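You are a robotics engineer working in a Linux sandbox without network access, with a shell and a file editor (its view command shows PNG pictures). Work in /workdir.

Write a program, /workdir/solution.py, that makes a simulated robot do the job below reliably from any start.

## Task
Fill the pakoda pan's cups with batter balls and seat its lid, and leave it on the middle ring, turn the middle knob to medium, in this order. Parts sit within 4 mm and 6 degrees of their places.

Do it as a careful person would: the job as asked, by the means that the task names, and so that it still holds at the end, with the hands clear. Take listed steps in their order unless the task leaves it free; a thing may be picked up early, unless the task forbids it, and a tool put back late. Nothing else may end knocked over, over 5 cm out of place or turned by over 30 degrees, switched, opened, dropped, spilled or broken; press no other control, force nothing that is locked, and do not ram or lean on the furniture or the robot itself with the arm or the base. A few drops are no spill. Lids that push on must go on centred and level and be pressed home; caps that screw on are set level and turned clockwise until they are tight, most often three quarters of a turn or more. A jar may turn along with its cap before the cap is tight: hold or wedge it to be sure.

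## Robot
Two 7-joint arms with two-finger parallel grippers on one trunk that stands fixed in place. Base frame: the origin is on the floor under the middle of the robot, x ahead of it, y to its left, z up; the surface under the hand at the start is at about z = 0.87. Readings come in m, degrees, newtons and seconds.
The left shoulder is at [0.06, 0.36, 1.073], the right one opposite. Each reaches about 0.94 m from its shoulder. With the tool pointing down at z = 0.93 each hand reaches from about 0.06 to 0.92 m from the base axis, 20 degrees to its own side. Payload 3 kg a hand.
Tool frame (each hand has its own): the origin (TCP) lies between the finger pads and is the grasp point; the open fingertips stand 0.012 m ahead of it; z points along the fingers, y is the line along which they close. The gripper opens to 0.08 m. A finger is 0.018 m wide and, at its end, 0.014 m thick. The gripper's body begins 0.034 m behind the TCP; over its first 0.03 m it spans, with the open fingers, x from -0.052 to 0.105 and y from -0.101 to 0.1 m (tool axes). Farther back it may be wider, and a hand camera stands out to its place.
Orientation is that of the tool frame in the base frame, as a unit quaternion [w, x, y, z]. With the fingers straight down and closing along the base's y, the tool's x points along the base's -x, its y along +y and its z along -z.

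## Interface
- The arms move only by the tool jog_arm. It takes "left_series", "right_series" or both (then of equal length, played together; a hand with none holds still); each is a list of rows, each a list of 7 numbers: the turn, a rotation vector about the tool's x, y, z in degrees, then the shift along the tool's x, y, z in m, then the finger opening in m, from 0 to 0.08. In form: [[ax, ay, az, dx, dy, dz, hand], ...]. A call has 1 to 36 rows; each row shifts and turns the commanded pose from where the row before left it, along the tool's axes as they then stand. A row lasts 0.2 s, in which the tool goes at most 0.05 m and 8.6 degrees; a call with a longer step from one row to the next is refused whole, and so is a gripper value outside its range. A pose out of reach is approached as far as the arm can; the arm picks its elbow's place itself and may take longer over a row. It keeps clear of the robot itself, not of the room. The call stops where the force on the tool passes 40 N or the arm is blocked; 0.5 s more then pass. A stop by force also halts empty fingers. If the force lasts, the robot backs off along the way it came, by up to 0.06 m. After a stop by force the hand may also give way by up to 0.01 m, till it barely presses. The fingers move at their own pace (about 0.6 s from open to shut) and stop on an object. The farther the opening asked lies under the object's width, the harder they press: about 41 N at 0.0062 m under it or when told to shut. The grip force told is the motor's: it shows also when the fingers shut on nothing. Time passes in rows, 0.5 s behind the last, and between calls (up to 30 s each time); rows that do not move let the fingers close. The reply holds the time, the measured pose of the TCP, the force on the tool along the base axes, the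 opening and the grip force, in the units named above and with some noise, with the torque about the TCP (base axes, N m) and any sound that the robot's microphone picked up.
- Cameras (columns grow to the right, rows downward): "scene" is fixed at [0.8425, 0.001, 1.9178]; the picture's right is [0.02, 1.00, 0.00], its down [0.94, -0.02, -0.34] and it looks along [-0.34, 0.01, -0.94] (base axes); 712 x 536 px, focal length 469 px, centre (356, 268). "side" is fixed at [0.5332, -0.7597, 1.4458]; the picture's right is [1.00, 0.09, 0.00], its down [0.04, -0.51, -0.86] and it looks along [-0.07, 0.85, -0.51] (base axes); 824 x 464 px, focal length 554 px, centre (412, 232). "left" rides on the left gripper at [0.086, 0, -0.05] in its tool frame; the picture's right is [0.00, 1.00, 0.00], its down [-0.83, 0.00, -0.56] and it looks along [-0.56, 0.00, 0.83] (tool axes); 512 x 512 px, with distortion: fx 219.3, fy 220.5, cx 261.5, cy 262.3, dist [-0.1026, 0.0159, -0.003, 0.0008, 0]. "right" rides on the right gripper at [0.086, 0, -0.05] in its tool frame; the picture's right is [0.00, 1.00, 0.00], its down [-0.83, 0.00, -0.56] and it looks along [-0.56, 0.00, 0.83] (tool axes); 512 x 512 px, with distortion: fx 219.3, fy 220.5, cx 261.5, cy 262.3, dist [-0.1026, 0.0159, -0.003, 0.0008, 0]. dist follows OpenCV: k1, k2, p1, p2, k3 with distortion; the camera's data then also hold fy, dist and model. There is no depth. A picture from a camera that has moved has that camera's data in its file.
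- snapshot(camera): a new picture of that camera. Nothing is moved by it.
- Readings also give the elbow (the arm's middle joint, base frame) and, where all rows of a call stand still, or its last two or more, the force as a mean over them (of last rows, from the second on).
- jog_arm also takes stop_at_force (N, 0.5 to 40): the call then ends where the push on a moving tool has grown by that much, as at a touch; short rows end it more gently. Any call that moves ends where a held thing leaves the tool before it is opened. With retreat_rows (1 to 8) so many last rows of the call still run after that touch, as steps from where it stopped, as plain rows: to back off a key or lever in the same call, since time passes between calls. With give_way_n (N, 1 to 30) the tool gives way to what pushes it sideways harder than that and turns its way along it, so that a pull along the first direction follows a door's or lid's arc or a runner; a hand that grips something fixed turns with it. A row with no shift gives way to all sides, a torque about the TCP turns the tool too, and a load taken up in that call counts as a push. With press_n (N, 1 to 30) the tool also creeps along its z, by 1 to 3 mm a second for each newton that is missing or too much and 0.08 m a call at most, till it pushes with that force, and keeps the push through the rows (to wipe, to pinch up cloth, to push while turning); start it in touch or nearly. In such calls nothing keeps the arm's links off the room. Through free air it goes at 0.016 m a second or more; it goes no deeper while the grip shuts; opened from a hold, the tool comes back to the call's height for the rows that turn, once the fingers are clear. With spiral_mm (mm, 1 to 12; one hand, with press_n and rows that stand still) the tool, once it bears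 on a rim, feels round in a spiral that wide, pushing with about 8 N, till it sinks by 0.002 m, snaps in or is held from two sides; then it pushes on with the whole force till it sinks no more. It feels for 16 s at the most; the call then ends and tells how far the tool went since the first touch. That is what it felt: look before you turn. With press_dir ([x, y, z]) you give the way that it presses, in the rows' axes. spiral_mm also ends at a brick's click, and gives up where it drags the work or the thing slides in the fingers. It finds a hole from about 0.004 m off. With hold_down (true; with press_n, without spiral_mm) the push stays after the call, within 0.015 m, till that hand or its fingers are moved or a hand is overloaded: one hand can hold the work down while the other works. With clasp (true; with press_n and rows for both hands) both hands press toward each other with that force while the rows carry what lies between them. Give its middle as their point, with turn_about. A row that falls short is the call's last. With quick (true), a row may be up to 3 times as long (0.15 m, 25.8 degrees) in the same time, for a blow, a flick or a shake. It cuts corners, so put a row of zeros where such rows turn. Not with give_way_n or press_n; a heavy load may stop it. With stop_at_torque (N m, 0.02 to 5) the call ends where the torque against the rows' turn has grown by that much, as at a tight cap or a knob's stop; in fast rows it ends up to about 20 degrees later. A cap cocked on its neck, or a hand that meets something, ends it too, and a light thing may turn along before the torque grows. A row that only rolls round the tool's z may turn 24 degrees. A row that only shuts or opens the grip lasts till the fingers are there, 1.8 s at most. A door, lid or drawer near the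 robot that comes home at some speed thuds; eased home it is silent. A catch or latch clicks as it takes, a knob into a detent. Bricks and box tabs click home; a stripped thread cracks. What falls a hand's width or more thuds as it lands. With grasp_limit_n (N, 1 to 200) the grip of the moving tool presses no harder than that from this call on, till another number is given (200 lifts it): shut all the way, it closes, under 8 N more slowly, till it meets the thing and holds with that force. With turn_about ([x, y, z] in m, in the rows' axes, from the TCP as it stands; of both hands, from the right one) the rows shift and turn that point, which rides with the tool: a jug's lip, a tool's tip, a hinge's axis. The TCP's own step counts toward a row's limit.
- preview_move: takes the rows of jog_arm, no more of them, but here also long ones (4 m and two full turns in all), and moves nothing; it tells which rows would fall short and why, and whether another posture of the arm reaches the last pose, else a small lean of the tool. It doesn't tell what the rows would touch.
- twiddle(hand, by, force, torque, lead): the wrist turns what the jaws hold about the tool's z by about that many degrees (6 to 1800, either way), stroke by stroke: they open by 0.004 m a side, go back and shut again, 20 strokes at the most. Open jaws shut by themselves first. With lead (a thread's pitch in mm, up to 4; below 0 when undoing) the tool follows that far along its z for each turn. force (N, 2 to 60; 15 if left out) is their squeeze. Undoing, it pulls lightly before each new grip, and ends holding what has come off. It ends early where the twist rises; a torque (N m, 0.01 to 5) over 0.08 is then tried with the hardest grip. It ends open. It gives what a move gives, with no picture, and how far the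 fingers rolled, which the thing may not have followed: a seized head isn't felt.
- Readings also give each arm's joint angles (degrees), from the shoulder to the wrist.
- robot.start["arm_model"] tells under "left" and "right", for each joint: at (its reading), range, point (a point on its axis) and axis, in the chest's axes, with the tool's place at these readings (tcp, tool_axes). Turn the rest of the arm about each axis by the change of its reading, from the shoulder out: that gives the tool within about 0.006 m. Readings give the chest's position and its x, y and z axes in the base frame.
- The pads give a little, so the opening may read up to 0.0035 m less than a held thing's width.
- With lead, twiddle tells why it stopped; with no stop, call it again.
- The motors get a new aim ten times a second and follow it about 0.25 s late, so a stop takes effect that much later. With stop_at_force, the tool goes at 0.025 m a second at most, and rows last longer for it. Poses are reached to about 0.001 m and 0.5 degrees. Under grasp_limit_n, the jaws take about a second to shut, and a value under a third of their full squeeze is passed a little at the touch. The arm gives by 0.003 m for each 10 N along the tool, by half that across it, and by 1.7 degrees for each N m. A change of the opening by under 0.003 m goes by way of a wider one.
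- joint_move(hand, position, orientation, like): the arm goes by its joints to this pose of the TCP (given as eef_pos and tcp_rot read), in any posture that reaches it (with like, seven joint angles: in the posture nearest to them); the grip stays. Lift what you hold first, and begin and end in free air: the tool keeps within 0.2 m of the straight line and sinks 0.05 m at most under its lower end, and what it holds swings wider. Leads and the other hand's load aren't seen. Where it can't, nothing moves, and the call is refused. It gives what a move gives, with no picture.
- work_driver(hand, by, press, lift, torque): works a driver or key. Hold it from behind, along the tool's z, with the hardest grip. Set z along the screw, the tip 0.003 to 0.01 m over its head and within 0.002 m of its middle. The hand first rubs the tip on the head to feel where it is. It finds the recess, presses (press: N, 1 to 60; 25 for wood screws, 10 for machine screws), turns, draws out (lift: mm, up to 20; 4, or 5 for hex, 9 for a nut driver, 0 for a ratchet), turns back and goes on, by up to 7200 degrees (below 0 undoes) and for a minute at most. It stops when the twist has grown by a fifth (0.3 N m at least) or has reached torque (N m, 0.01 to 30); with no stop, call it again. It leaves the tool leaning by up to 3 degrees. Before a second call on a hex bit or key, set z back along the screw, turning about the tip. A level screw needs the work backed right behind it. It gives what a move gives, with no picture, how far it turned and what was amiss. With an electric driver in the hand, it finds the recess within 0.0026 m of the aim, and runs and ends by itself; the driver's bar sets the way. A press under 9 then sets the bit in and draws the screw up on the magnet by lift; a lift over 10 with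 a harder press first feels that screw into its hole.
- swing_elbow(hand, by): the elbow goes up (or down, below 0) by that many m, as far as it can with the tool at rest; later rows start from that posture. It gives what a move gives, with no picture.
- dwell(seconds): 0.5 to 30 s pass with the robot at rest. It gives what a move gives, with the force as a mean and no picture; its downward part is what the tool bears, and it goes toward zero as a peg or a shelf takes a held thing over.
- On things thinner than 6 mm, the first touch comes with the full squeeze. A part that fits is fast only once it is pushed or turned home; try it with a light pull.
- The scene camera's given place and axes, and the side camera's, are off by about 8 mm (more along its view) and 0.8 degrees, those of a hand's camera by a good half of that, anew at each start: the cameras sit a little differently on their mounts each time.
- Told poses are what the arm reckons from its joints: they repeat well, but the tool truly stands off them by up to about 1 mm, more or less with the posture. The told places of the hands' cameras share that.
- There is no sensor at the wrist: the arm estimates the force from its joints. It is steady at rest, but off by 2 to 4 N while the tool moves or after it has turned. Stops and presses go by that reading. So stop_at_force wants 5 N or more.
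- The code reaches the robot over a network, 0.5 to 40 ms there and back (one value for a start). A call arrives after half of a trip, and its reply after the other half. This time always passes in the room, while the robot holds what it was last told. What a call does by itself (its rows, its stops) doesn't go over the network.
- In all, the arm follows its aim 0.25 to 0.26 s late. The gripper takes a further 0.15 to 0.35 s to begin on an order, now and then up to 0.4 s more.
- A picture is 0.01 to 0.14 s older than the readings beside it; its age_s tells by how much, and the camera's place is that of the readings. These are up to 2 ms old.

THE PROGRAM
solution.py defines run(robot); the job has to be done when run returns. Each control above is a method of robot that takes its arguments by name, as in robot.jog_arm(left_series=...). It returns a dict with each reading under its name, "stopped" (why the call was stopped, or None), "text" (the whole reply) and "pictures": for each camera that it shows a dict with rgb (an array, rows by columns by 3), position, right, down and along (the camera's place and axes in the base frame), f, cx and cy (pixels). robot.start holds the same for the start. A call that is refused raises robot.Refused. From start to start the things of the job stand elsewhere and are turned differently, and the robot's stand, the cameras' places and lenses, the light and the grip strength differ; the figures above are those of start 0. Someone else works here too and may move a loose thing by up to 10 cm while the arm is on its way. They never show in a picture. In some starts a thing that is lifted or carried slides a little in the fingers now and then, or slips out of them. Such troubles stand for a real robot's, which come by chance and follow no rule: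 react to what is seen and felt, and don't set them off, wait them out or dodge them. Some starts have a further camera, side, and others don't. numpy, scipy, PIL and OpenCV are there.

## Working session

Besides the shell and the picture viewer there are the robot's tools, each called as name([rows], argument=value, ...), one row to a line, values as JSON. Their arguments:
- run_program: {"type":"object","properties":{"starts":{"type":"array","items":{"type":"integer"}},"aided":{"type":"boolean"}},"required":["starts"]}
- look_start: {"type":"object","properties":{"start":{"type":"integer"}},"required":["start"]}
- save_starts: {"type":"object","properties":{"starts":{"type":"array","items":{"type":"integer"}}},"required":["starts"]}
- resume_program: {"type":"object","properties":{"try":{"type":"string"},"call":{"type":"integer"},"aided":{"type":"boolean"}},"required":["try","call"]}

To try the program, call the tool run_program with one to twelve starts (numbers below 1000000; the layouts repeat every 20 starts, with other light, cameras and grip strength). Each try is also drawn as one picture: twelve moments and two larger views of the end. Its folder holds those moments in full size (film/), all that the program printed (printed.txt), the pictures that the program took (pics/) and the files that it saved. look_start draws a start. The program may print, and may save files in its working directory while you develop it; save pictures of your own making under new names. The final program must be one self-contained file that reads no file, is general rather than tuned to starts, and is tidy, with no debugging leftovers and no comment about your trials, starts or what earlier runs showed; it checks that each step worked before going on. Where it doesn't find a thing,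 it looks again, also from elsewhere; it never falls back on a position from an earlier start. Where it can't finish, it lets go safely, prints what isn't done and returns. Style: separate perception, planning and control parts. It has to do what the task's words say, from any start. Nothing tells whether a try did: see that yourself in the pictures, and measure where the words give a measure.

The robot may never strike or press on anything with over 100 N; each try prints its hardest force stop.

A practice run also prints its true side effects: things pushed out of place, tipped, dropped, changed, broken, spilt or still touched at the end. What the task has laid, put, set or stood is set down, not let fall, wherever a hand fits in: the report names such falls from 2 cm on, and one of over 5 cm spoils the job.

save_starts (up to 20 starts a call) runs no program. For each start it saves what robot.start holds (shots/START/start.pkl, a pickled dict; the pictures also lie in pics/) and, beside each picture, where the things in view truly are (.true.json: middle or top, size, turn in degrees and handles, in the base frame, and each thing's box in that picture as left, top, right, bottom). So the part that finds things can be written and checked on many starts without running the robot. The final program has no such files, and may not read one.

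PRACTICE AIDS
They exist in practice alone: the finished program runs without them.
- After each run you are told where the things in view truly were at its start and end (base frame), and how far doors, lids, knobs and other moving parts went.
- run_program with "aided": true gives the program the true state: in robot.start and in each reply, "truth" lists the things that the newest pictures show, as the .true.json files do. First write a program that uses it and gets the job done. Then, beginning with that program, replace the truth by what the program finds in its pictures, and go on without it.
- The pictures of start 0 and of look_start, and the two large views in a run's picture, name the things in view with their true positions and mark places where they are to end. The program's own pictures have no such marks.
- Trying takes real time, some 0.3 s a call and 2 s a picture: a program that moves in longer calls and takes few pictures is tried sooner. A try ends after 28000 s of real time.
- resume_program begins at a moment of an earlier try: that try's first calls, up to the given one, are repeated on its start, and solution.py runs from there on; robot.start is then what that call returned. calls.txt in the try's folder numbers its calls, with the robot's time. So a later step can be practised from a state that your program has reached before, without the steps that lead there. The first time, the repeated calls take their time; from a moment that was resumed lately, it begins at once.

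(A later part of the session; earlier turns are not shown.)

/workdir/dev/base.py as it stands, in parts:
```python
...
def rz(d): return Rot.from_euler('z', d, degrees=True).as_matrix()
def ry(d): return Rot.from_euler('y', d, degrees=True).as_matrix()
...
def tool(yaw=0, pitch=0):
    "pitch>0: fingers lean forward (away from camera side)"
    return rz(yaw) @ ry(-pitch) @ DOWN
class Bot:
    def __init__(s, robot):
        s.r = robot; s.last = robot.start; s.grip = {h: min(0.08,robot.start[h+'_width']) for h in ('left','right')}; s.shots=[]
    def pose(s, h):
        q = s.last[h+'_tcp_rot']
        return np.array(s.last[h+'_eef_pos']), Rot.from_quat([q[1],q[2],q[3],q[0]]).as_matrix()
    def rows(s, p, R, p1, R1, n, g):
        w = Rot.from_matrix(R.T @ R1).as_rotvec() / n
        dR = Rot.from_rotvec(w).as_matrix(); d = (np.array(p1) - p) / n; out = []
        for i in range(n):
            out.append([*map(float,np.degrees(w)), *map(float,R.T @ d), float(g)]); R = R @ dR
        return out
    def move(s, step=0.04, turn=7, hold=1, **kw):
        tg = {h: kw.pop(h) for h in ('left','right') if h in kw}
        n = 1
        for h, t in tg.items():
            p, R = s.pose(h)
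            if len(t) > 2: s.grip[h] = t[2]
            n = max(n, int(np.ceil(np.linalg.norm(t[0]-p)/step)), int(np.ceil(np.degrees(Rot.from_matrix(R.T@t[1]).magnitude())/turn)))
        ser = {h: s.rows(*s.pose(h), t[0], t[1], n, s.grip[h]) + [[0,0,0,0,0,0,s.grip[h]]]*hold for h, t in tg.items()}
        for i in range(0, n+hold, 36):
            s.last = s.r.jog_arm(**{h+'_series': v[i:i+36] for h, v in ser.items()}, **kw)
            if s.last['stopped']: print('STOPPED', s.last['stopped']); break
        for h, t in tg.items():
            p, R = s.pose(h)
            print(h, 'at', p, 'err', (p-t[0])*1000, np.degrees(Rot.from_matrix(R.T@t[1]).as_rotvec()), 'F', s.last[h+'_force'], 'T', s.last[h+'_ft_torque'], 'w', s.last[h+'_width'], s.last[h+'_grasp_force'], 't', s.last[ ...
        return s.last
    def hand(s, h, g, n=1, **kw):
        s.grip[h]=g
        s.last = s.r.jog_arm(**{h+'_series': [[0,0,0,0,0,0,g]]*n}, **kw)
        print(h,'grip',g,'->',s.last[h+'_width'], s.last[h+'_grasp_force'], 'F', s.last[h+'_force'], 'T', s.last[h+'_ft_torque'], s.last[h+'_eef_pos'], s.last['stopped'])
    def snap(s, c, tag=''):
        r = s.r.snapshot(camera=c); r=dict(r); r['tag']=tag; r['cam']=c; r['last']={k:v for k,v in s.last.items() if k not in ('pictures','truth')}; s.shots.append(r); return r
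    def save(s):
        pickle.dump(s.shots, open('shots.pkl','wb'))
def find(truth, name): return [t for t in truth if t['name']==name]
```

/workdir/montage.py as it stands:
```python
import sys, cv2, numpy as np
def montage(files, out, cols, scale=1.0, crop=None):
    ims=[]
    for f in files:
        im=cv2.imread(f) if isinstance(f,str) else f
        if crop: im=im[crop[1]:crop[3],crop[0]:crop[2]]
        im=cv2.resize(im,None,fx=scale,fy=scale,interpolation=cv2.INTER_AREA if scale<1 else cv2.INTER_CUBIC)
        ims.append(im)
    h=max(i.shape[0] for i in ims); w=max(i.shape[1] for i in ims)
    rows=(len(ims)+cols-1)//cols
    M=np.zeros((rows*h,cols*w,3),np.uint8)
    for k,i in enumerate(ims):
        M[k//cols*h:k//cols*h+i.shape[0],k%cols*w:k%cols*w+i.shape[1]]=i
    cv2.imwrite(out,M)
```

```bash
cd /workdir; grep -v "batter ball" runs/005_start2/printed.txt | sed -E 's/ T \[[^]]*\]//; s/\] \[[^]]*\] F/] F/' | head -125; python3 -c "
from montage import *
import glob
f=sorted(glob.glob('runs/005_start2/pics/*.png')); f=[x for x in f if '/000_' not in x and 'scene' not in x]
print(f)
montage(f,'v/a.png',4,0.85)
"
```

```text
left at [0.4499 0.4498 1.2002] err [-0.1 -0.2  0.2] F [0.2, -0.2, 1.1] w 0.0801 0.2 t 2.5
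--- ball 0 3 0.008 [ 0.369 -0.081  0.888] [0.405 0.104 0.888]
right at [ 0.3686 -0.0815  0.9682] err [-0.4 -0.5  0.2] F [1.0, -1.3, -1.3] w 0.048 0.1 t 5.0
right at [ 0.369  -0.0809  0.8962] err [0.  0.1 0.2] F [0.2, -0.4, -2.1] w 0.048 0.1 t 6.5
right grip 0.0 -> 0.0332 4.8 F [0.6, -0.4, -2.1] [0.3689, -0.081, 0.8962] None
right at [ 0.3691 -0.0811  0.9375] err [ 0.1 -0.1 -0.5] F [1.3, -0.5, -2.6] w 0.0332 4.6 t 11.1
right at [0.4056 0.1042 0.9383] err [0.6 0.2 0.3] F [-0.2, -1.2, -2.8] w 0.0332 3.9 t 12.8
right at [0.4051 0.104  0.9141] err [0.1 0.  0.1] F [-0.1, 0.1, -1.3] w 0.0332 4.4 t 14.2
STOPPED stopped in row 11 (right hand): the force on the tool changed by as much as was asked; the commanded pose now lies on the row's line, as far along as the tool got
right at [0.4051 0.1043 0.9073] err [ 0.1  0.3 11.3] F [0.2, 0.2, -0.5] w 0.0332 4.0 t 16.8

right at [0.4051 0.1044 0.9095] err [0.  0.1 0.2] F [0.5, 0.0, -1.7] w 0.0332 4.2 t 17.7
right grip 0.04 -> 0.0411 0.1 F [0.2, 0.1, -1.3] [0.4051, 0.1045, 0.9095] None
right at [0.4047 0.1034 0.9676] err [-0.3 -0.6 -0.4] F [-0.5, 0.2, -0.2] w 0.0392 0.1 t 21.1
--- ball 1 5 0.008 [ 0.394 -0.287  0.884] [0.405 0.05  0.888]
right at [ 0.393  -0.2871  0.9655] err [-1.  -0.1  1.5] F [1.5, 1.9, -1.7] w 0.0482 0.1 t 23.8
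right at [ 0.3943 -0.2865  0.894 ] err [0.3 0.5 2. ] F [-1.2, -0.5, 5.0] w 0.0482 0.0 t 25.3
right grip 0.0 -> 0.0352 0.0 F [0.3, -0.2, -1.2] [0.3947, -0.2853, 0.8942] stopped in row 1 (right hand): the force on the tool passed its limit at 40 N (the readings are from after the stop); the commanded pose is now the measured one
right at [ 0.3931 -0.2871  0.9336] err [-0.9 -0.1 -0.4] F [0.3, -0.4, -1.2] w 0.0202 0.1 t 29.0
right at [0.4063 0.0501 0.9379] err [ 1.3  0.1 -0.1] F [0.8, -0.8, -1.2] w 0.0 5.7 t 32.4
right at [0.4045 0.0507 0.9141] err [-0.5  0.7  0.1] F [-1.0, -0.1, 0.4] w 0.0 5.2 t 33.8
right at [0.4048 0.0505 0.8953] err [-0.2  0.5 -0.7] F [1.9, -0.6, 0.8] w 0.0 5.2 t 38.3

right at [0.4049 0.0504 0.8975] err [ 0.1 -0.1  0.2] F [2.1, -0.3, -0.6] w 0.0 5.5 t 39.2
right grip 0.04 -> 0.0163 0.2 F [2.0, -0.7, 0.2] [0.405, 0.0503, 0.8979] None
right at [0.4047 0.0503 0.9677] err [-0.3  0.3 -0.3] F [3.4, -0.3, -2.3] w 0.04 0.0 t 46.2
--- ball 2 8 0.008 [ 0.335 -0.146  0.888] [0.4518 0.077  0.888 ]
right at [ 0.335  -0.1463  0.968 ] err [ 0.  -0.3  0. ] F [2.2, 0.7, -1.9] w 0.048 0.1 t 48.1
right at [ 0.3349 -0.146   0.8961] err [-0.1  0.   0.1] F [1.1, 0.1, -1.7] w 0.048 0.0 t 49.6
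right grip 0.0 -> 0.0321 9.5 F [0.7, 0.7, -2.0] [0.3348, -0.1461, 0.8961] None
right at [ 0.3352 -0.1458  0.9382] err [0.2 0.2 0.2] F [1.3, -0.7, -1.0] w 0.0321 10.2 t 53.0
right at [0.4527 0.0766 0.9378] err [ 0.9346 -0.4    -0.2   ] F [1.6, -2.8, -1.1] w 0.0321 10.0 t 55.1
right at [0.4515 0.0774 0.9145] err [-0.2654  0.4     0.5   ] F [1.1, -1.2, 0.3] w 0.0321 10.0 t 56.4
STOPPED stopped in row 11 (right hand): the force on the tool changed by as much as was asked; the commanded pose now lies on the row's line, as far along as the tool got
right at [0.4521 0.0763 0.9075] err [ 0.3346 -0.7    11.5   ] F [0.7, 1.4, -1.2] w 0.0321 10.2 t 59.1

right at [0.451  0.0775 0.9096] err [-1.1  1.2  0.1] F [1.5, -1.4, -1.5] w 0.0321 9.8 t 60.0
right grip 0.04 -> 0.04 0.0 F [0.7, -0.3, -1.6] [0.4509, 0.0776, 0.9096] None
right at [0.4517 0.0766 0.9685] err [-0.0654 -0.4     0.5   ] F [0.6, 1.7, -1.6] w 0.04 0.0 t 62.2
--- ball 3 12 0.006 [ 0.467 -0.144  0.888] [0.4518 0.131  0.888 ]
right at [ 0.4681 -0.1436  0.9677] err [ 1.1  0.4 -0.3] F [-0.6, 2.4, -3.2] w 0.0482 0.1 t 64.1
right at [ 0.4665 -0.1447  0.8935] err [-0.5 -0.7 -0.5] F [0.6, -0.2, -1.0] w 0.0482 0.1 t 65.6
right grip 0.0 -> 0.0315 11.3 F [0.7, 0.1, -0.7] [0.4664, -0.1447, 0.8934] None
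right at [ 0.4671 -0.1437  0.9381] err [0.1 0.3 0.1] F [0.9, -0.2, -3.1] w 0.0315 11.4 t 69.0
right at [0.4526 0.1304 0.9374] err [ 0.8346 -0.6    -0.6   ] F [1.6, 0.6, -3.1] w 0.0315 11.4 t 71.2
right at [0.4513 0.131  0.914 ] err [-0.4654  0.      0.    ] F [0.0, 0.2, -0.7] w 0.0315 11.4 t 72.5
STOPPED stopped in row 11 (right hand): the force on the tool changed by as much as was asked; the commanded pose now lies on the row's line, as far along as the tool got
right at [0.4516 0.1308 0.9075] err [-0.1654 -0.2    11.5   ] F [-0.6, 0.2, -0.3] w 0.031 9.4 t 75.3

right at [0.4514 0.1308 0.9093] err [-0.2  0.  -0.2] F [0.5, 1.5, -2.2] w 0.031 9.7 t 76.2
right grip 0.04 -> 0.04 0.0 F [0.3, 1.8, -2.3] [0.4514, 0.1308, 0.9092] None
right at [0.4523 0.1313 0.9683] err [0.5346 0.3    0.3   ] F [0.8, -1.3, -1.7] w 0.04 0.1 t 78.4
--- ball 4 20 0.01 [ 0.466 -0.213  0.888] [0.405 0.158 0.888]
right at [ 0.4638 -0.214   0.9682] err [-2.2 -1.   0.2] F [-0.1, 1.3, -0.8] w 0.048 0.0 t 80.9
right at [ 0.4665 -0.2124  0.8981] err [0.5 0.6 0.1] F [0.2, 0.3, -1.6] w 0.048 0.1 t 82.4
right grip 0.0 -> 0.0299 21.1 F [0.2, 0.0, -1.4] [0.4664, -0.2123, 0.8981] None
right at [ 0.465  -0.2133  0.9382] err [-1.  -0.3  0.2] F [0.5, 0.6, -1.6] w 0.0299 20.8 t 85.6
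right at [0.4053 0.1583 0.9372] err [ 0.3  0.3 -0.8] F [0.4, -0.3, -1.7] w 0.0299 20.6 t 88.5
right at [0.4054 0.1579 0.9148] err [ 0.4 -0.1  0.8] F [1.4, 0.6, 0.9] w 0.0299 20.7 t 89.8
STOPPED stopped in row 4 (right hand): the force on the tool changed by as much as was asked; the commanded pose now lies on the row's line, as far along as the tool got
right at [0.4054 0.1583 0.915 ] err [ 0.4  0.3 19. ] F [-1.0, -0.7, 1.4] w 0.0299 21.1 t 91.2

right at [0.405  0.158  0.9166] err [-0.4 -0.3 -0.4] F [-0.8, -0.2, -1.0] w 0.0299 20.2 t 92.1
right grip 0.04 -> 0.04 0.0 F [-0.6, 0.1, -0.4] [0.405, 0.1581, 0.9166] None
right at [0.4049 0.1579 0.9677] err [-0.1 -0.1 -0.3] F [0.4, -1.1, -3.2] w 0.04 0.1 t 94.5
--- ball 5 30 0.008 [ 0.354 -0.214  0.888] [0.3582 0.131  0.888 ]
right at [ 0.3538 -0.2146  0.9666] err [-0.2 -0.6 -1.4] F [-0.3, 0.0, -2.1] w 0.048 0.0 t 97.2
right at [ 0.3544 -0.2142  0.8952] err [ 0.4 -0.2 -0.8] F [-1.5, -0.5, -1.1] w 0.048 0.1 t 98.7
right grip 0.0 -> 0.0306 26.8 F [-0.6, -0.5, -1.0] [0.3543, -0.2136, 0.8954] None
right at [ 0.3543 -0.2143  0.9377] err [ 0.3 -0.3 -0.3] F [0.0, 0.3, -2.4] w 0.0306 27.4 t 101.9
right at [0.36   0.1318 0.9366] err [ 1.7654  0.8    -1.4   ] F [-0.2, -0.5, -0.4] w 0.0306 26.8 t 104.4
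right at [0.3587 0.1305 0.9149] err [ 0.4654 -0.5     0.9   ] F [-1.1, -1.3, -0.3] w 0.0306 26.5 t 105.7
STOPPED stopped in row 10 (right hand): the force on the tool changed by as much as was asked; the commanded pose now lies on the row's line, as far along as the tool got
right at [0.3588 0.1301 0.9073] err [ 0.5654 -0.9    11.3   ] F [0.2, 0.3, -0.9] w 0.0306 26.7 t 108.3

right at [0.3588 0.131  0.9095] err [0.  0.9 0.2] F [-0.2, 0.3, -1.6] w 0.0306 26.5 t 109.2
right grip 0.04 -> 0.0396 0.1 F [-0.4, 0.6, -1.4] [0.3588, 0.1309, 0.9094] None
right at [0.3576 0.1306 0.9684] err [-0.6346 -0.4     0.4   ] F [1.0, 2.3, -0.5] w 0.0396 0.0 t 111.6
--- ball 6 8 0.004 [ 0.492 -0.063  0.888] [0.3582 0.077  0.888 ]
right at [ 0.4935 -0.0625  0.968 ] err [1.5 0.5 0. ] F [1.2, 1.8, -1.0] w 0.0475 0.1 t 113.5
right at [ 0.491  -0.0629  0.892 ] err [-1.   0.1  0. ] F [1.3, 1.0, 0.1] w 0.0475 0.1 t 115.0
right grip 0.0 -> 0.0308 9.5 F [0.3, 0.9, -0.4] [0.4915, -0.0629, 0.892] None
right at [ 0.4921 -0.0626  0.9379] err [ 0.1  0.4 -0.1] F [0.5, 1.7, 0.1] w 0.0308 9.9 t 118.8
right at [0.358  0.0769 0.9378] err [-0.2346 -0.1    -0.2   ] F [2.1, -0.6, -0.9] w 0.0308 9.6 t 120.5
right at [0.3587 0.0769 0.9143] err [ 0.4654 -0.1     0.3   ] F [1.1, 1.3, -1.4] w 0.0308 10.1 t 121.8
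STOPPED stopped in row 9 (right hand): the force on the tool changed by as much as was asked; the commanded pose now lies on the row's line, as far along as the tool got
right at [0.3587 0.0769 0.9072] err [ 0.4654 -0.1    11.2   ] F [0.4, -1.1, 0.7] w 0.0308 9.7 t 124.0

right at [0.3586 0.0768 0.9097] err [-0.1 -0.1  0.5] F [0.1, -0.8, -0.5] w 0.0308 9.9 t 124.9
right grip 0.04 -> 0.0398 0.2 F [-0.2, -1.0, 0.1] [0.3586, 0.0768, 0.9092] None
right at [0.3577 0.0775 0.968 ] err [-0.5346  0.5     0.    ] F [0.0, 0.3, -1.0] w 0.0398 0.0 t 127.3
right at [0.4357 0.1037 0.9883] err [ 0.7 -0.3  0.3] F [-2.3, 0.4, -0.8] w 0.0398 0.1 t 128.6
right at [ 0.4498 -0.3004  1.149 ] err [-0.2 -0.4 -1. ] F [-1.3, 0.2, 0.2] w 0.0398 0.0 t 131.6
left at [0.4049 0.3593 1.0039] err [-0.1  0.3 -0.1] F [0.2, 0.5, 0.8] w 0.0601 0.1 t 133.5
     pakoda pan [0.405, 0.097, 0.888] -88.0 0 [0.874, 0.903] None
STOPPED stopped in row 5 (left hand): the force on the tool passed its limit at 40 N (the readings are from after the stop); the commanded pose is now the measured one
left at [0.4053 0.3593 0.9461] err [ 0.3  0.3 17.1] F [0.1, -1.0, 0.3] w 0.0601 0.1 t 134.9
left grip 0.0 -> 0.0 24.9 F [-0.2, -0.4, -0.7] [0.4052, 0.3593, 0.9462] None
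left at [0.4054 0.3593 0.9839] err [ 0.4  0.3 -0.1] F [-0.3, -1.2, -1.7] w 0.0 25.0 t 138.1
left at [0.4048 0.1033 0.9837] err [-0.2 -0.7 -1.3] F [-0.7, -0.3, -1.0] w 0.0 24.3 t 140.8
left at [0.405  0.1043 0.9653] err [0.  0.3 0.3] F [-1.0, -0.8, 0.7] w 0.0 24.7 t 141.9
     glass lid [0.389, 0.334, 0.904] -90.0 0 [0.874, 0.934] None
left at [0.4052 0.1039 0.9391] err [ 0.2 -0.1 -0.9] F [-1.1, 0.4, -1.2] w 0.0 25.4 t 147.8
     glass lid [0.389, 0.334, 0.904] -90.0 0 [0.874, 0.934] None
t: 147.8
left_eef_pos: [0.4052, 0.1039, 0.9391]
left_tcp_rot: [-0.001, 0.0, 1.0, -0.001]
left_force: [-1.1, 0.4, -1.2]
left_ft_torque: [-0.01, 0.1, 0.01]
left_width: 0.0
left_grasp_force: 25.4
left_joint angles: [21.5, -7.9, 15.3, 149.4, 3.5, 38.2, 34.0]
left_elbow: [0.0847, 0.3271, 1.397]
right_eef_pos: [0.4498, -0.3002, 1.1489]
right_tcp_rot: [0.001, 0.002, 1.0, -0.001]
right_force: [0.7, -0.3, 0.2]
right_ft_torque: [0.03, 0.02, 0.02]
right_width: 0.0398
right_grasp_force: 0.1
right_joint angles: [1.7, -29.9, 5.9, 136.6, 3.0, 73.1, 6.2]
right_elbow: [-0.0269, -0.354, 1.3879]
left joints allow a turn about the tool's z of: [240.0, -90.0]
chest position: [-0.0, 0.0001, 1.0728]
chest axes: [[1.0, 0.0, 0.0], [0.0, 1.0, 0.0], [0.0, 0.0, 1.0]]
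stops so far: 2, the hardest at 40 N
['runs/005_start2/pics/006_right.png', 'runs/005_start2/pics/010_right.png', 'runs/005_start2/pics/013_right.png', 'runs/005_start2/pics/018_right.png', 'runs/005_start2/pics/023_right.png', 'runs/005_start2/pics/027_right.png', 'runs/005_start2/pics/031_right.png', 'runs/005_start2/pics/036_right.png', 'runs/005_start2/pics/101_right.png', 'runs/005_start2/pics/107_left.png', 'runs/005_start2/pics/111_left.png', 'runs/005_start2/pics/117_left.png', 'runs/005_start2/pics/120_right.png', 'runs/005_start2/pics/126_right.png', 'runs/005_start2/pics/150_right.png']
```

View /workdir/v/a.png

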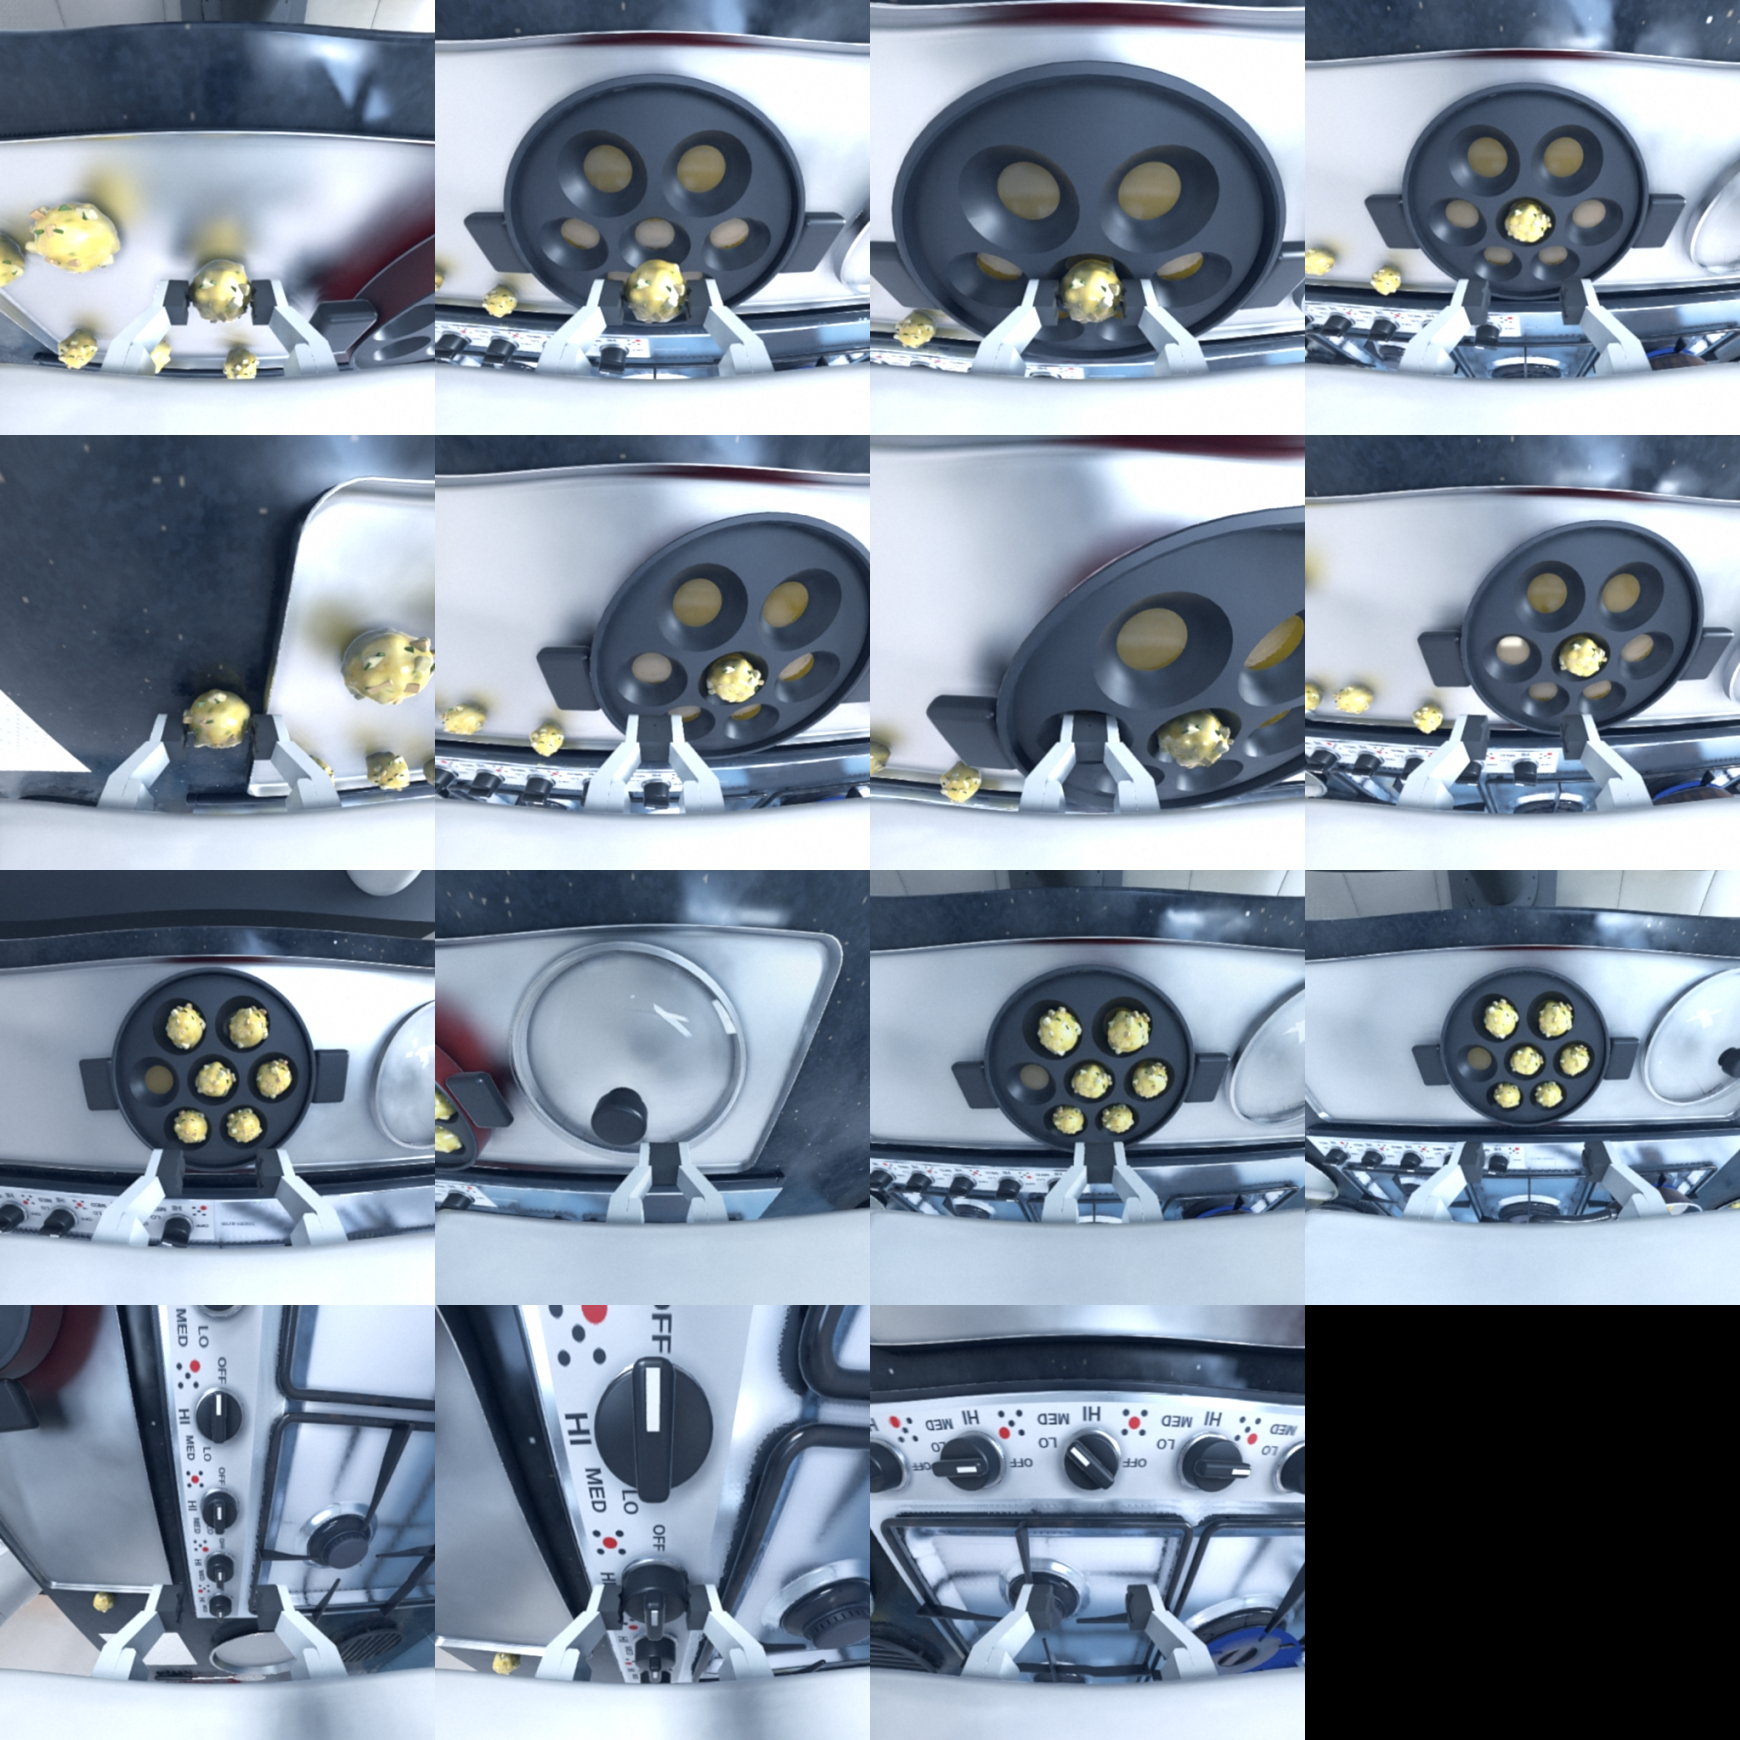

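```bash
cd /workdir; tail -n +150 runs/005_start2/printed.txt | grep -v "^left_\|^right_\|^chest" | sed -E 's/\] \[[^]]*\] F/] F/' | tail -n 85 | cut -c1-170; grep -n -i "sound\|click" runs/005_start2/printed.txt
```

```text
left grip 0.0 -> 0.0 24.9 F [-0.2, -0.4, -0.7] T [-0.09, -0.21, -0.06] [0.4052, 0.3593, 0.9462] None
left at [0.4054 0.3593 0.9839] err [ 0.4  0.3 -0.1] F [-0.3, -1.2, -1.7] T [-0.07, -0.39, -0.22] w 0.0 25.0 t 138.1
left at [0.4048 0.1033 0.9837] err [-0.2 -0.7 -1.3] F [-0.7, -0.3, -1.0] T [-0.24, -0.16, 0.0] w 0.0 24.3 t 140.8
left at [0.405  0.1043 0.9653] err [0.  0.3 0.3] F [-1.0, -0.8, 0.7] T [-0.06, -0.42, -0.03] w 0.0 24.7 t 141.9
     glass lid [0.389, 0.334, 0.904] -90.0 0 [0.874, 0.934] None
left at [0.4052 0.1039 0.9391] err [ 0.2 -0.1 -0.9] F [-1.1, 0.4, -1.2] T [-0.01, 0.1, 0.01] w 0.0 25.4 t 147.8
     glass lid [0.389, 0.334, 0.904] -90.0 0 [0.874, 0.934] None
t: 147.8
left joints allow a turn about the tool's z of: [240.0, -90.0]
stops so far: 2, the hardest at 40 N
left grip 0.06 -> 0.0603 0.0 F [-0.7, 0.9, -1.5] T [-0.03, 0.17, 0.0] [0.4052, 0.1039, 0.9391] None
left at [0.4043 0.1038 1.0297] err [-0.7 -0.2 -0.3] F [-0.1, 0.2, -1.9] T [0.0, 0.21, -0.04] w 0.0603 0.0 t 150.4
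left at [0.4498 0.4505 1.2002] err [-0.2  0.5  0.2] F [-0.6, -0.8, -0.5] T [0.1, 0.11, -0.06] w 0.0603 0.2 t 153.2
     glass lid [0.389, 0.334, 0.904] -90.0 0 [0.874, 0.934] None
     pakoda pan [0.405, 0.097, 0.888] -88.0 0 [0.874, 0.903] None
     batter ball [0.404, 0.098, 0.893] -90.0 0 [0.879, 0.907] None
     batter ball [0.394, -0.286, 0.884] 57.0 0 [0.87, 0.898] None
     batter ball [0.453, 0.073, 0.894] 15.0 5 [0.878, 0.909] None
     batter ball [0.452, 0.127, 0.893] 40.0 0 [0.879, 0.907] None
     batter ball [0.404, 0.153, 0.893] -33.0 0 [0.879, 0.907] None
     batter ball [0.357, 0.127, 0.895] -55.0 16 [0.875, 0.915] None
     batter ball [0.357, 0.071, 0.895] -27.0 14 [0.877, 0.913] None
right at [ 0.5882 -0.1055  1.0048] err [0.2 0.5 0.8] F [-2.9, 0.0, 1.3] T [0.16, -0.3, 0.07] w 0.0398 0.0 t 156.4
t: 156.4
right joints allow a turn about the tool's z of: [0.0, -360.0]
stops so far: 2, the hardest at 40 N
right at [ 0.5881 -0.106   0.9233] err [ 0.1  0.  -0.7] F [-2.7, 1.1, 2.9] T [0.21, -0.23, 0.17] w 0.0398 0.0 t 158.2
right at [ 0.5886 -0.1063  0.9088] err [ 0.6 -0.3 -0.2] F [-0.9, -1.0, -0.6] T [-0.14, -0.19, -0.02] w 0.0398 0.0 t 161.9
right at [ 0.5874 -0.1054  0.9114] err [-0.6  0.6 -0.4] F [0.2, -0.9, -2.5] T [-0.04, -0.09, -0.07] w 0.0398 0.1 t 162.8
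right grip 0.0 -> 0.033 17.2 F [0.4, -0.3, -2.5] T [0.03, -0.01, -0.06] [0.5878, -0.1061, 0.9119] None
right at [ 0.5878 -0.106   0.9119] err [-0.2  0.   0.1] F [-1.0, -1.9, 0.0] T [-0.09, -0.01, -0.02] w 0.033 16.7 t 166.5
     middle knob [0.588, -0.106, 0.904] None None None 9.9
10 {'stopped': None, 't': 166.5, 'stops so far': '2, the hardest at 40 N'}
right at [ 0.5879 -0.106   0.9119] err [-0.1  0.   0.1] F [1.8, 1.8, 0.4] T [-0.29, -0.26, 0.02] w 0.033 16.2 t 168.0
     middle knob [0.588, -0.106, 0.904] None None None 19.8
20 {'stopped': None, 't': 168.0, 'stops so far': '2, the hardest at 40 N'}
right at [ 0.588  -0.106   0.9119] err [0.  0.  0.1] F [1.2, -0.1, 0.2] T [0.02, 0.44, 0.16] w 0.033 16.2 t 169.5
     middle knob [0.588, -0.106, 0.904] None None None 29.9
30 {'stopped': None, 't': 169.5, 'stops so far': '2, the hardest at 40 N'}
right at [ 0.5879 -0.1059  0.912 ] err [-0.1  0.1  0.2] F [-1.4, -0.9, -0.2] T [-0.14, 0.04, -0.08] w 0.033 20.4 t 171.8
     middle knob [0.588, -0.106, 0.904] None None None 39.8
40 {'stopped': None, 't': 171.8, 'stops so far': '2, the hardest at 40 N'}
right at [ 0.5879 -0.1059  0.9122] err [-0.1  0.1  0.4] F [0.6, 0.5, 1.7] T [0.22, -0.12, 0.06] w 0.033 20.5 t 173.3
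     middle knob [0.588, -0.106, 0.904] None None None 49.6
50 {'stopped': None, 't': 173.3, 'stops so far': '2, the hardest at 40 N'}
right at [ 0.588  -0.1059  0.9123] err [0.  0.1 0.5] F [-1.1, -1.3, 3.7] T [0.25, -0.03, -0.23] w 0.033 20.2 t 174.8
     middle knob [0.588, -0.106, 0.904] None None None 60.0
60 {'stopped': None, 't': 174.8, 'stops so far': '2, the hardest at 40 N'}
right at [ 0.588  -0.1058  0.9123] err [0.  0.2 0.5] F [-0.6, -1.9, 5.1] T [0.26, -0.2, 0.03] w 0.033 20.4 t 176.3
     middle knob [0.588, -0.106, 0.904] None None None 70.0
70 {'stopped': None, 't': 176.3, 'stops so far': '2, the hardest at 40 N'}
right at [ 0.5881 -0.1058  0.9122] err [0.1 0.2 0.4] F [-2.8, -0.9, 5.9] T [0.29, -0.17, 0.23] w 0.033 20.5 t 177.8
     middle knob [0.588, -0.106, 0.904] None None None 79.4
80 {'stopped': None, 't': 177.8, 'stops so far': '2, the hardest at 40 N'}
right at [ 0.5881 -0.1057  0.9123] err [0.1 0.3 0.5] F [-1.0, -1.4, 6.0] T [-0.02, 0.01, -0.21] w 0.033 20.6 t 179.3
     middle knob [0.588, -0.106, 0.904] None None None 89.9
90 {'stopped': None, 't': 179.3, 'stops so far': '2, the hardest at 40 N'}
right at [ 0.5881 -0.1057  0.9123] err [0.1 0.3 0.5] F [0.5, 0.5, 8.5] T [0.12, 0.27, 0.11] w 0.033 20.8 t 180.8
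     middle knob [0.588, -0.106, 0.904] None None None 100.1
100 {'stopped': None, 't': 180.8, 'stops so far': '2, the hardest at 40 N'}
right at [ 0.588  -0.1057  0.9123] err [0.  0.3 0.5] F [-2.7, 1.8, 7.5] T [-0.07, -0.09, -0.05] w 0.033 20.3 t 182.3
     middle knob [0.588, -0.106, 0.904] None None None 109.5
110 {'stopped': None, 't': 182.3, 'stops so far': '2, the hardest at 40 N'}
right at [ 0.588  -0.1057  0.9123] err [0.  0.3 0.5] F [-0.3, 2.5, 10.0] T [-0.21, 0.29, -0.13] w 0.033 20.3 t 183.8
     middle knob [0.588, -0.106, 0.904] None None None 119.9
120 {'stopped': None, 't': 183.8, 'stops so far': '2, the hardest at 40 N'}
right at [ 0.588  -0.1056  0.9123] err [0.  0.4 0.5] F [-1.1, 2.0, 7.6] T [-0.07, -0.06, -0.12] w 0.033 21.0 t 184.9
     middle knob [0.588, -0.106, 0.904] None None None 123.9
124 {'stopped': None, 't': 184.9, 'stops so far': '2, the hardest at 40 N'}
right at [ 0.588  -0.1056  0.9122] err [0.  0.4 0.4] F [-2.7, 2.2, 10.6] T [-0.1, -0.2, -0.05] w 0.033 20.6 t 185.8
     middle knob [0.588, -0.106, 0.904] None None None 126.8
127 {'stopped': None, 't': 185.8, 'stops so far': '2, the hardest at 40 N'}
right at [ 0.588  -0.1056  0.9122] err [0.  0.4 0.4] F [-2.0, 4.9, 9.9] T [-0.3, -0.04, 0.0] w 0.033 21.5 t 186.9
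     middle knob [0.588, -0.106, 0.904] None None None 129.8
130 {'stopped': None, 't': 186.9, 'stops so far': '2, the hardest at 40 N'}
right at [ 0.588  -0.1056  0.9122] err [0.  0.4 0.4] F [-2.6, 4.2, 12.1] T [0.08, -0.02, 0.0] w 0.033 20.5 t 188.0
     middle knob [0.588, -0.106, 0.904] None None None 132.9
133 {'stopped': None, 't': 188.0, 'stops so far': '2, the hardest at 40 N'}
right at [ 0.588  -0.1056  0.9122] err [0.  0.4 0.4] F [-3.0, 6.2, 11.1] T [-0.29, -0.35, 0.05] w 0.033 20.8 t 188.9
     middle knob [0.588, -0.106, 0.904] None None None 135.9
136 {'stopped': None, 't': 188.9, 'stops so far': '2, the hardest at 40 N'}
right grip 0.04 -> 0.04 0.1 F [-0.8, -0.2, -0.9] T [-0.19, -0.2, 0.17] [0.5879, -0.1056, 0.9123] None
right at [ 0.5887 -0.1093  0.9579] err [ 0.7 -3.3 -6.1] F [0.2, 1.0, -1.2] T [-0.12, 0.07, 0.06] w 0.04 0.1 t 192.5
     middle knob [0.588, -0.106, 0.904] None None None 135.9
right at [ 0.6485 -0.1058  0.964 ] err [0.5 0.2 0. ] F [-1.9, 1.6, 0.9] T [-0.18, -0.46, 0.03] w 0.04 0.0 t 194.6
```

```bash
cd /workdir; python3 - <<'E'
s=open('dev/base.py').read()
s=s.replace("s.shots=[]\n","s.shots=[]; s.aim={h:s.pose(h) for h in ('left','right')}; s.quiet=False\n")
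s=s.replace("            p, R = s.pose(h)\n            if len(t) > 2","            p, R = s.aim[h]\n            if len(t) > 2")
s=s.replace("s.rows(*s.pose(h), t[0]","s.rows(*s.aim[h], t[0]")
s=s.replace("""            p, R = s.pose(h)
            print(h, 'at', p, 'err', (p-t[0])*1000, np.degrees(Rot.from_matrix(R.T@t[1]).as_rotvec()),""","""            p, R = s.pose(h)
            s.aim[h] = (p,R) if s.last['stopped'] or 'commanded pose' in s.last['text'] else (np.array(t[0]),t[1])
            ex={k:v for k,v in s.last.items() if not k.startswith(('left_','right_','left j','right j','chest','text','truth','pic','stop')) and k!='t'}
            if ex: print('EXTRA',ex)
            if not s.quiet: print(h, 'at', p, 'err', np.round((p-t[0])*1000,1), np.round(np.degrees(Rot.from_matrix(R.T@t[1]).as_rotvec()),1),""")
open('dev/base.py','w').write(s)
E
cat > dev/e3.py <<'E'
def run(robot):
    b = Bot(robot)
    T = robot.start['truth']
    P = find(T,'pakoda pan')[0]; pan = np.array(P['centre']); lid = np.array(find(T,'glass lid')[0]['centre'])
    knob = np.array(find(T,'middle knob')[0]['centre']); ring = np.array(find(T,'middle ring')[0]['top'])
    def show(n):
        for t in find(b.last['truth'], n): print('    ', n, t['centre'], t.get('yaw'), t.get('tilt'), t.get('foot_top_z'), t.get('now'))
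        return find(b.last['truth'], n)
    def look(h, target, dist, yaw, pitch, tag):
        R = tool(yaw, pitch); cam = target - R@np.array([-0.45,0,0.893])*dist
        b.move(**{h:(cam - R@np.array([0.086,0,-0.05]), R)},hold=2)
        return b.snap(h, tag)
    b.move(left=(np.array([0.45,0.45,1.2]), tool()),right=(np.array([0.42,-0.2,1.2]), tool(0,-20))); b.snap('right','survey')
    for yaw,pitch,d in [(-45,-5,0.19),(20,-34,0.18),(120,-10,0.18),(45,10,0.21)]:
        look('right', pan, d, yaw, pitch,'cal')
    b.move(right=(pan+[0.0,-0.10,0.035],tool(20,12)),hold=2); b.snap('right','handle')
    b.move(right=(pan+[0,-0.113,0.04],tool(90),0.0),hold=2)
    b.move(right=(pan+[0,-0.113,0.01],tool(90),0.0),step=0.001,stop_at_force=5)
    b.move(right=(pan+[0,-0.113,0.08],tool(90),0.0))
    b.move(right=(np.array([0.45,-0.35,1.15]), tool(),0.08))
    for yaw,pitch,d in [(45,-5,0.19),(-20,-34,0.18),(-120,-10,0.18),(-45,10,0.21)]:
        look('left', pan, d, yaw, pitch,'cal')
    R=tool()
    for z in (0.2,0.15,0.1,0.06):
        b.move(left=(lid+[0,0,z],R,0.06),hold=2); 
        if z==0.2: b.snap('left','lid')
        show('glass lid')
    b.snap('left','lid'); b.hand('left',0.06); lid=np.array(show('glass lid')[0]['centre'])
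    b.move(left=(lid+[0,0,0.06],R,0.06),hold=2); b.snap('left','lid')
    b.move(left=(lid+[0,0,0.024],R),step=0.02,hold=4)
    b.hand('left',0.0); b.snap('left','lidheld')
    b.move(left=(lid+[0,0,0.07],R),step=0.02,hold=4)
    b.move(left=(np.r_[pan[:2],0.975],R),hold=4); b.snap('left','lidover')
    b.move(left=(np.r_[pan[:2],0.962],R),step=0.01); show('glass lid')
    b.move(left=(np.r_[pan[:2],0.94],R),step=0.001,stop_at_force=6); show('glass lid')
    b.hand('left',0.06)
    b.move(left=(np.r_[pan[:2],1.03],R),hold=2); b.snap('left','lidon'); show('glass lid'); P=show('pakoda pan')[0]
    def grips(c, phi, up=0, th=13):
        o={}
        for h,s,psi in (('left',1,0),('right',-1,18)):
            R=rz(phi)@ry(-th)@tool(-90*s,psi)
            o[h]=(c+rz(phi)@[0,0.114*s,0.019]-R[:,2]*0.005+[0,0,up],R)
        return o
    c=np.r_[P['centre'][:2],0.874]; phi=(P['yaw']+180)%180-90
    b.grip={'left':0.075,'right':0.075}
    b.move(left=grips(c,phi,0.12)['left']); b.move(**grips(c,phi,0.12)); b.move(**grips(c,phi,0.04),hold=2); b.snap('left','pre'); b.snap('right','pre'); b.hand('left',0.075); P=show('pakoda pan')[0]
    c=np.r_[P['centre'][:2],0.874]; phi=(P['yaw']+180)%180-90
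    b.move(**grips(c,phi,0.04))
    b.move(**grips(c,phi,0),step=0.004,stop_at_force=8,hold=4)
    b.grip={'left':0,'right':0}
    b.move(**grips(c,phi,0),hold=8); show('pakoda pan'); b.snap('left','held'); b.snap('right','held')
    b.move(**grips(c,phi,0.015),step=0.005,hold=5); show('pakoda pan')
    b.move(**grips(c,phi,0.13),step=0.02,hold=5); show('pakoda pan'); b.snap('left','held'); b.snap('right','held'); b.snap('side')
    e=ring.copy(); e[0]=min(e[0],0.868)
    b.move(**grips(e,6,0.088),step=0.02,hold=5); show('pakoda pan'); print(b.last['text'])
    b.move(**grips(e,6,0.012),step=0.015,hold=5); show('pakoda pan'); b.snap('left','held'); b.snap('right','held'); b.snap('side'); b.snap('scene')
    b.move(**grips(e,6,0),step=0.002,hold=5); show('pakoda pan')
    b.grip={'left':0.066,'right':0.066}
    b.move(**grips(e,6,0),hold=5); show('pakoda pan')
    b.move(**grips(e,6,0.05),step=0.015,hold=2); show('pakoda pan'); show('glass lid'); b.snap('left','end'); b.snap('right','end')
    b.save()
E
cat dev/base.py dev/e3.py > solution.py
```

```text
(no output)
```

run_program(starts=[19], aided=true)

```text
start 19: the program ran to its end; ended at 105 s after 71 calls; force stops 0; side effects: none; picture: runs/006_start19/film.png
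truly, at the start (base frame, m): middle ring top [0.894, 0.104, 0.916], turned -90.0 degrees; pakoda pan middle [0.458, 0.121, 0.888], turned -91.0 degrees; batter ball middle [0.419, -0.063, 0.888], turned -91.0 degrees; batter ball middle [0.391, -0.13, 0.888], turned 19.0 degrees; batter ball middle [0.376, -0.29, 0.884], turned -34.0 degrees; batter ball middle [0.507, -0.2, 0.888], turned 81.0 degrees; batter ball middle [0.467, -0.125, 0.888], turned -71.0 degrees; batter ball middle [0.377, -0.196, 0.888], turned -130.0 degrees; batter ball middle [0.464, -0.283, 0.884], turned -180.0 degrees; glass lid middle [0.463, 0.376, 0.904], turned -91.0 degrees; middle knob middle [0.638, -0.106, 0.904], turned to 0.0 degrees (shut 0.0, open 160.0); pakoda middle [0.748, 0.298, 0.933], turned 43.0 degrees; pakoda middle [0.738, 0.344, 0.933], turned 82.0 degrees; frying pan middle [0.754, 0.274, 0.948], turned -114.0 degrees; pakoda middle [0.784, 0.326, 0.932], turned 129.0 degrees; front right knob middle [0.638, -0.262, 0.904], turned to 0.0 degrees (shut 0.0, open 160.0)
truly, at the end (base frame, m): middle ring top [0.894, 0.104, 0.916], turned -90.0 degrees; pakoda pan middle [0.84, 0.104, 0.93], turned -88.0 degrees; batter ball middle [0.419, -0.063, 0.888], turned -91.0 degrees; batter ball middle [0.391, -0.13, 0.888], turned 19.0 degrees; batter ball middle [0.376, -0.29, 0.884], turned -34.0 degrees; batter ball middle [0.507, -0.2, 0.888], turned 81.0 degrees; batter ball middle [0.467, -0.125, 0.888], turned -71.0 degrees; batter ball middle [0.377, -0.196, 0.888], turned -130.0 degrees; batter ball middle [0.464, -0.283, 0.884], turned -180.0 degrees; glass lid middle [0.839, 0.104, 0.967], turned -88.0 degrees; middle knob middle [0.638, -0.106, 0.904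], turned to 0.0 degrees (shut 0.0, open 160.0); pakoda middle [0.829, 0.303, 0.932], turned -43.0 degrees; frying pan middle [0.751, 0.271, 0.948], turned -115.0 degrees; pakoda middle [0.779, 0.321, 0.932], turned 129.0 degrees; pakoda middle [0.744, 0.293, 0.933], turned 42.0 degrees; pakoda middle [0.833, 0.35, 0.933], turned -61.0 degrees
truly, parts that move: middle knob turns from 0 (shut) to 160 (open) degrees: 0 at the start, 0 to 0 on the way, 0 at the end; front right knob turns from 0 (shut) to 160 (open) degrees: 0 at the start, 0 to 0 on the way, 0 at the end; back right knob turns from 0 (shut) to 160 (open) degrees: 0 at the start, 0 to 0 on the way, 0 at the end; back left knob turns from 0 (shut) to 160 (open) degrees: 0 at the start, 0 to 0 on the way, 0 at the end; front left knob turns from 0 (shut) to 160 (open) degrees: 160 at the start, 160 to 160 on the way, 160 at the end
-1.9] T [0.31, 0.08, -0.79] w 0.0538 27.5 t 94.0
     pakoda pan [0.84, 0.103, 1.018] -88.0 2 [0.997, 1.039] None
t: 94.0
left_eef_pos: [0.8347, 0.2165, 1.0255]
left_tcp_rot: [0.072, 0.678, 0.727, 0.085]
left_force: [-8.8, 4.1, -8.8]
left_ft_torque: [0.07, -0.23, -0.8]
left_width: 0.0538
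left_grasp_force: 26.7
left_joint angles: [2.2, 41.5, 13.7, 68.4, -15.2, 59.4, -68.0]
left_elbow: [0.328, 0.3301, 1.257]
right_eef_pos: [0.8421, -0.0109, 1.0313]
right_tcp_rot: [-0.193, 0.731, -0.653, -0.037]
right_force: [7.1, -3.2, -1.9]
right_ft_torque: [0.31, 0.08, -0.79]
right_width: 0.0538
right_grasp_force: 27.5
right_joint angles: [15.1, 66.6, 22.7, 26.9, -7.5, 69.8, -73.9]
right_elbow: [0.361, -0.2459, 1.129]
right hand out of reach, approached as far as the arm can: row 21 (row 21: the arm is stretched; short by 0.02 m and 0.0 degrees)
left joints allow a turn about the tool's z of: [150.0, -200.0]
right joints allow a turn about the tool's z of: [200.0, -130.0]
chest position: [0.0001, -0.0002, 1.0731]
chest axes: [[1.0, 0.0, -0.0001], [0.0, 1.0, 0.0001], [0.0001, -0.0001, 1.0]]
left at [0.8356 0.2171 0.952 ] err [-19.4  -0.2   0.1] [-0.4 -0.4 -2.1] F [-6.7, 5.3, -3.0] T [0.22, 0.17, -0.73] w 0.0538 27.1 t 96.7
right at [ 0.8422 -0.0102  0.9555] err [-36.8   0.8   3.9] [-1.   0.2 -1.6] F [7.4, -3.2, -2.4] T [0.27, 0.1, -0.86] w 0.0538 26.8 t 96.7
     pakoda pan [0.84, 0.104, 0.943] -88.0 2 [0.924, 0.963] None
left at [0.8349 0.2164 0.9418] err [-20.1  -0.9   1.9] [-0.9 -0.3 -1.8] F [-8.6, 2.5, 1.1] T [0.17, 0.43, -0.38] w 0.0538 27.3 t 99.8
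right at [ 0.8415 -0.0107  0.9443] err [-37.5   0.3   4.7] [-0.9  0.1 -1.6] F [8.8, -2.8, -2.5] T [0.14, 0.16, -0.7] w 0.0538 27.3 t 99.8
     pakoda pan [0.84, 0.104, 0.932] -88.0 1 [0.914, 0.951] None
left at [0.8347 0.2165 0.9444] err [-20.3  -0.8   4.5] [-1.7 -0.4 -2.3] F [-2.2, 0.0, 3.8] T [-0.02, 0.03, 0.25] w 0.0656 0.2 t 102.9
right at [ 0.8417 -0.0108  0.944 ] err [-37.3   0.2   4.4] [-0.6  0.1 -1.6] F [1.5, 0.2, -1.8] T [0.28, -0.01, 0.0] w 0.0659 0.1 t 102.9
     pakoda pan [0.84, 0.104, 0.93] -88.0 0 [0.916, 0.945] None
left at [0.8365 0.2164 0.9912] err [-18.5  -0.9   1.3] [ 0.   0.1 -0.7] F [-2.3, 0.7, 0.1] T [-0.04, -0.3, 0.21] w 0.0656 0.0 t 104.6
right at [ 0.8385 -0.0073  0.9919] err [-40.5   3.7   2.3] [-0.4  0.3 -0.6] F [2.6, 0.1, -0.9] T [0.17, 0.14, 0.05] w 0.0659 0.0 t 104.6
     pakoda pan [0.84, 0.104, 0.93] -88.0 0 [0.916, 0.945] None
     glass lid [0.839, 0.104, 0.967] -88.0 0 [0.937, 0.997] None
```

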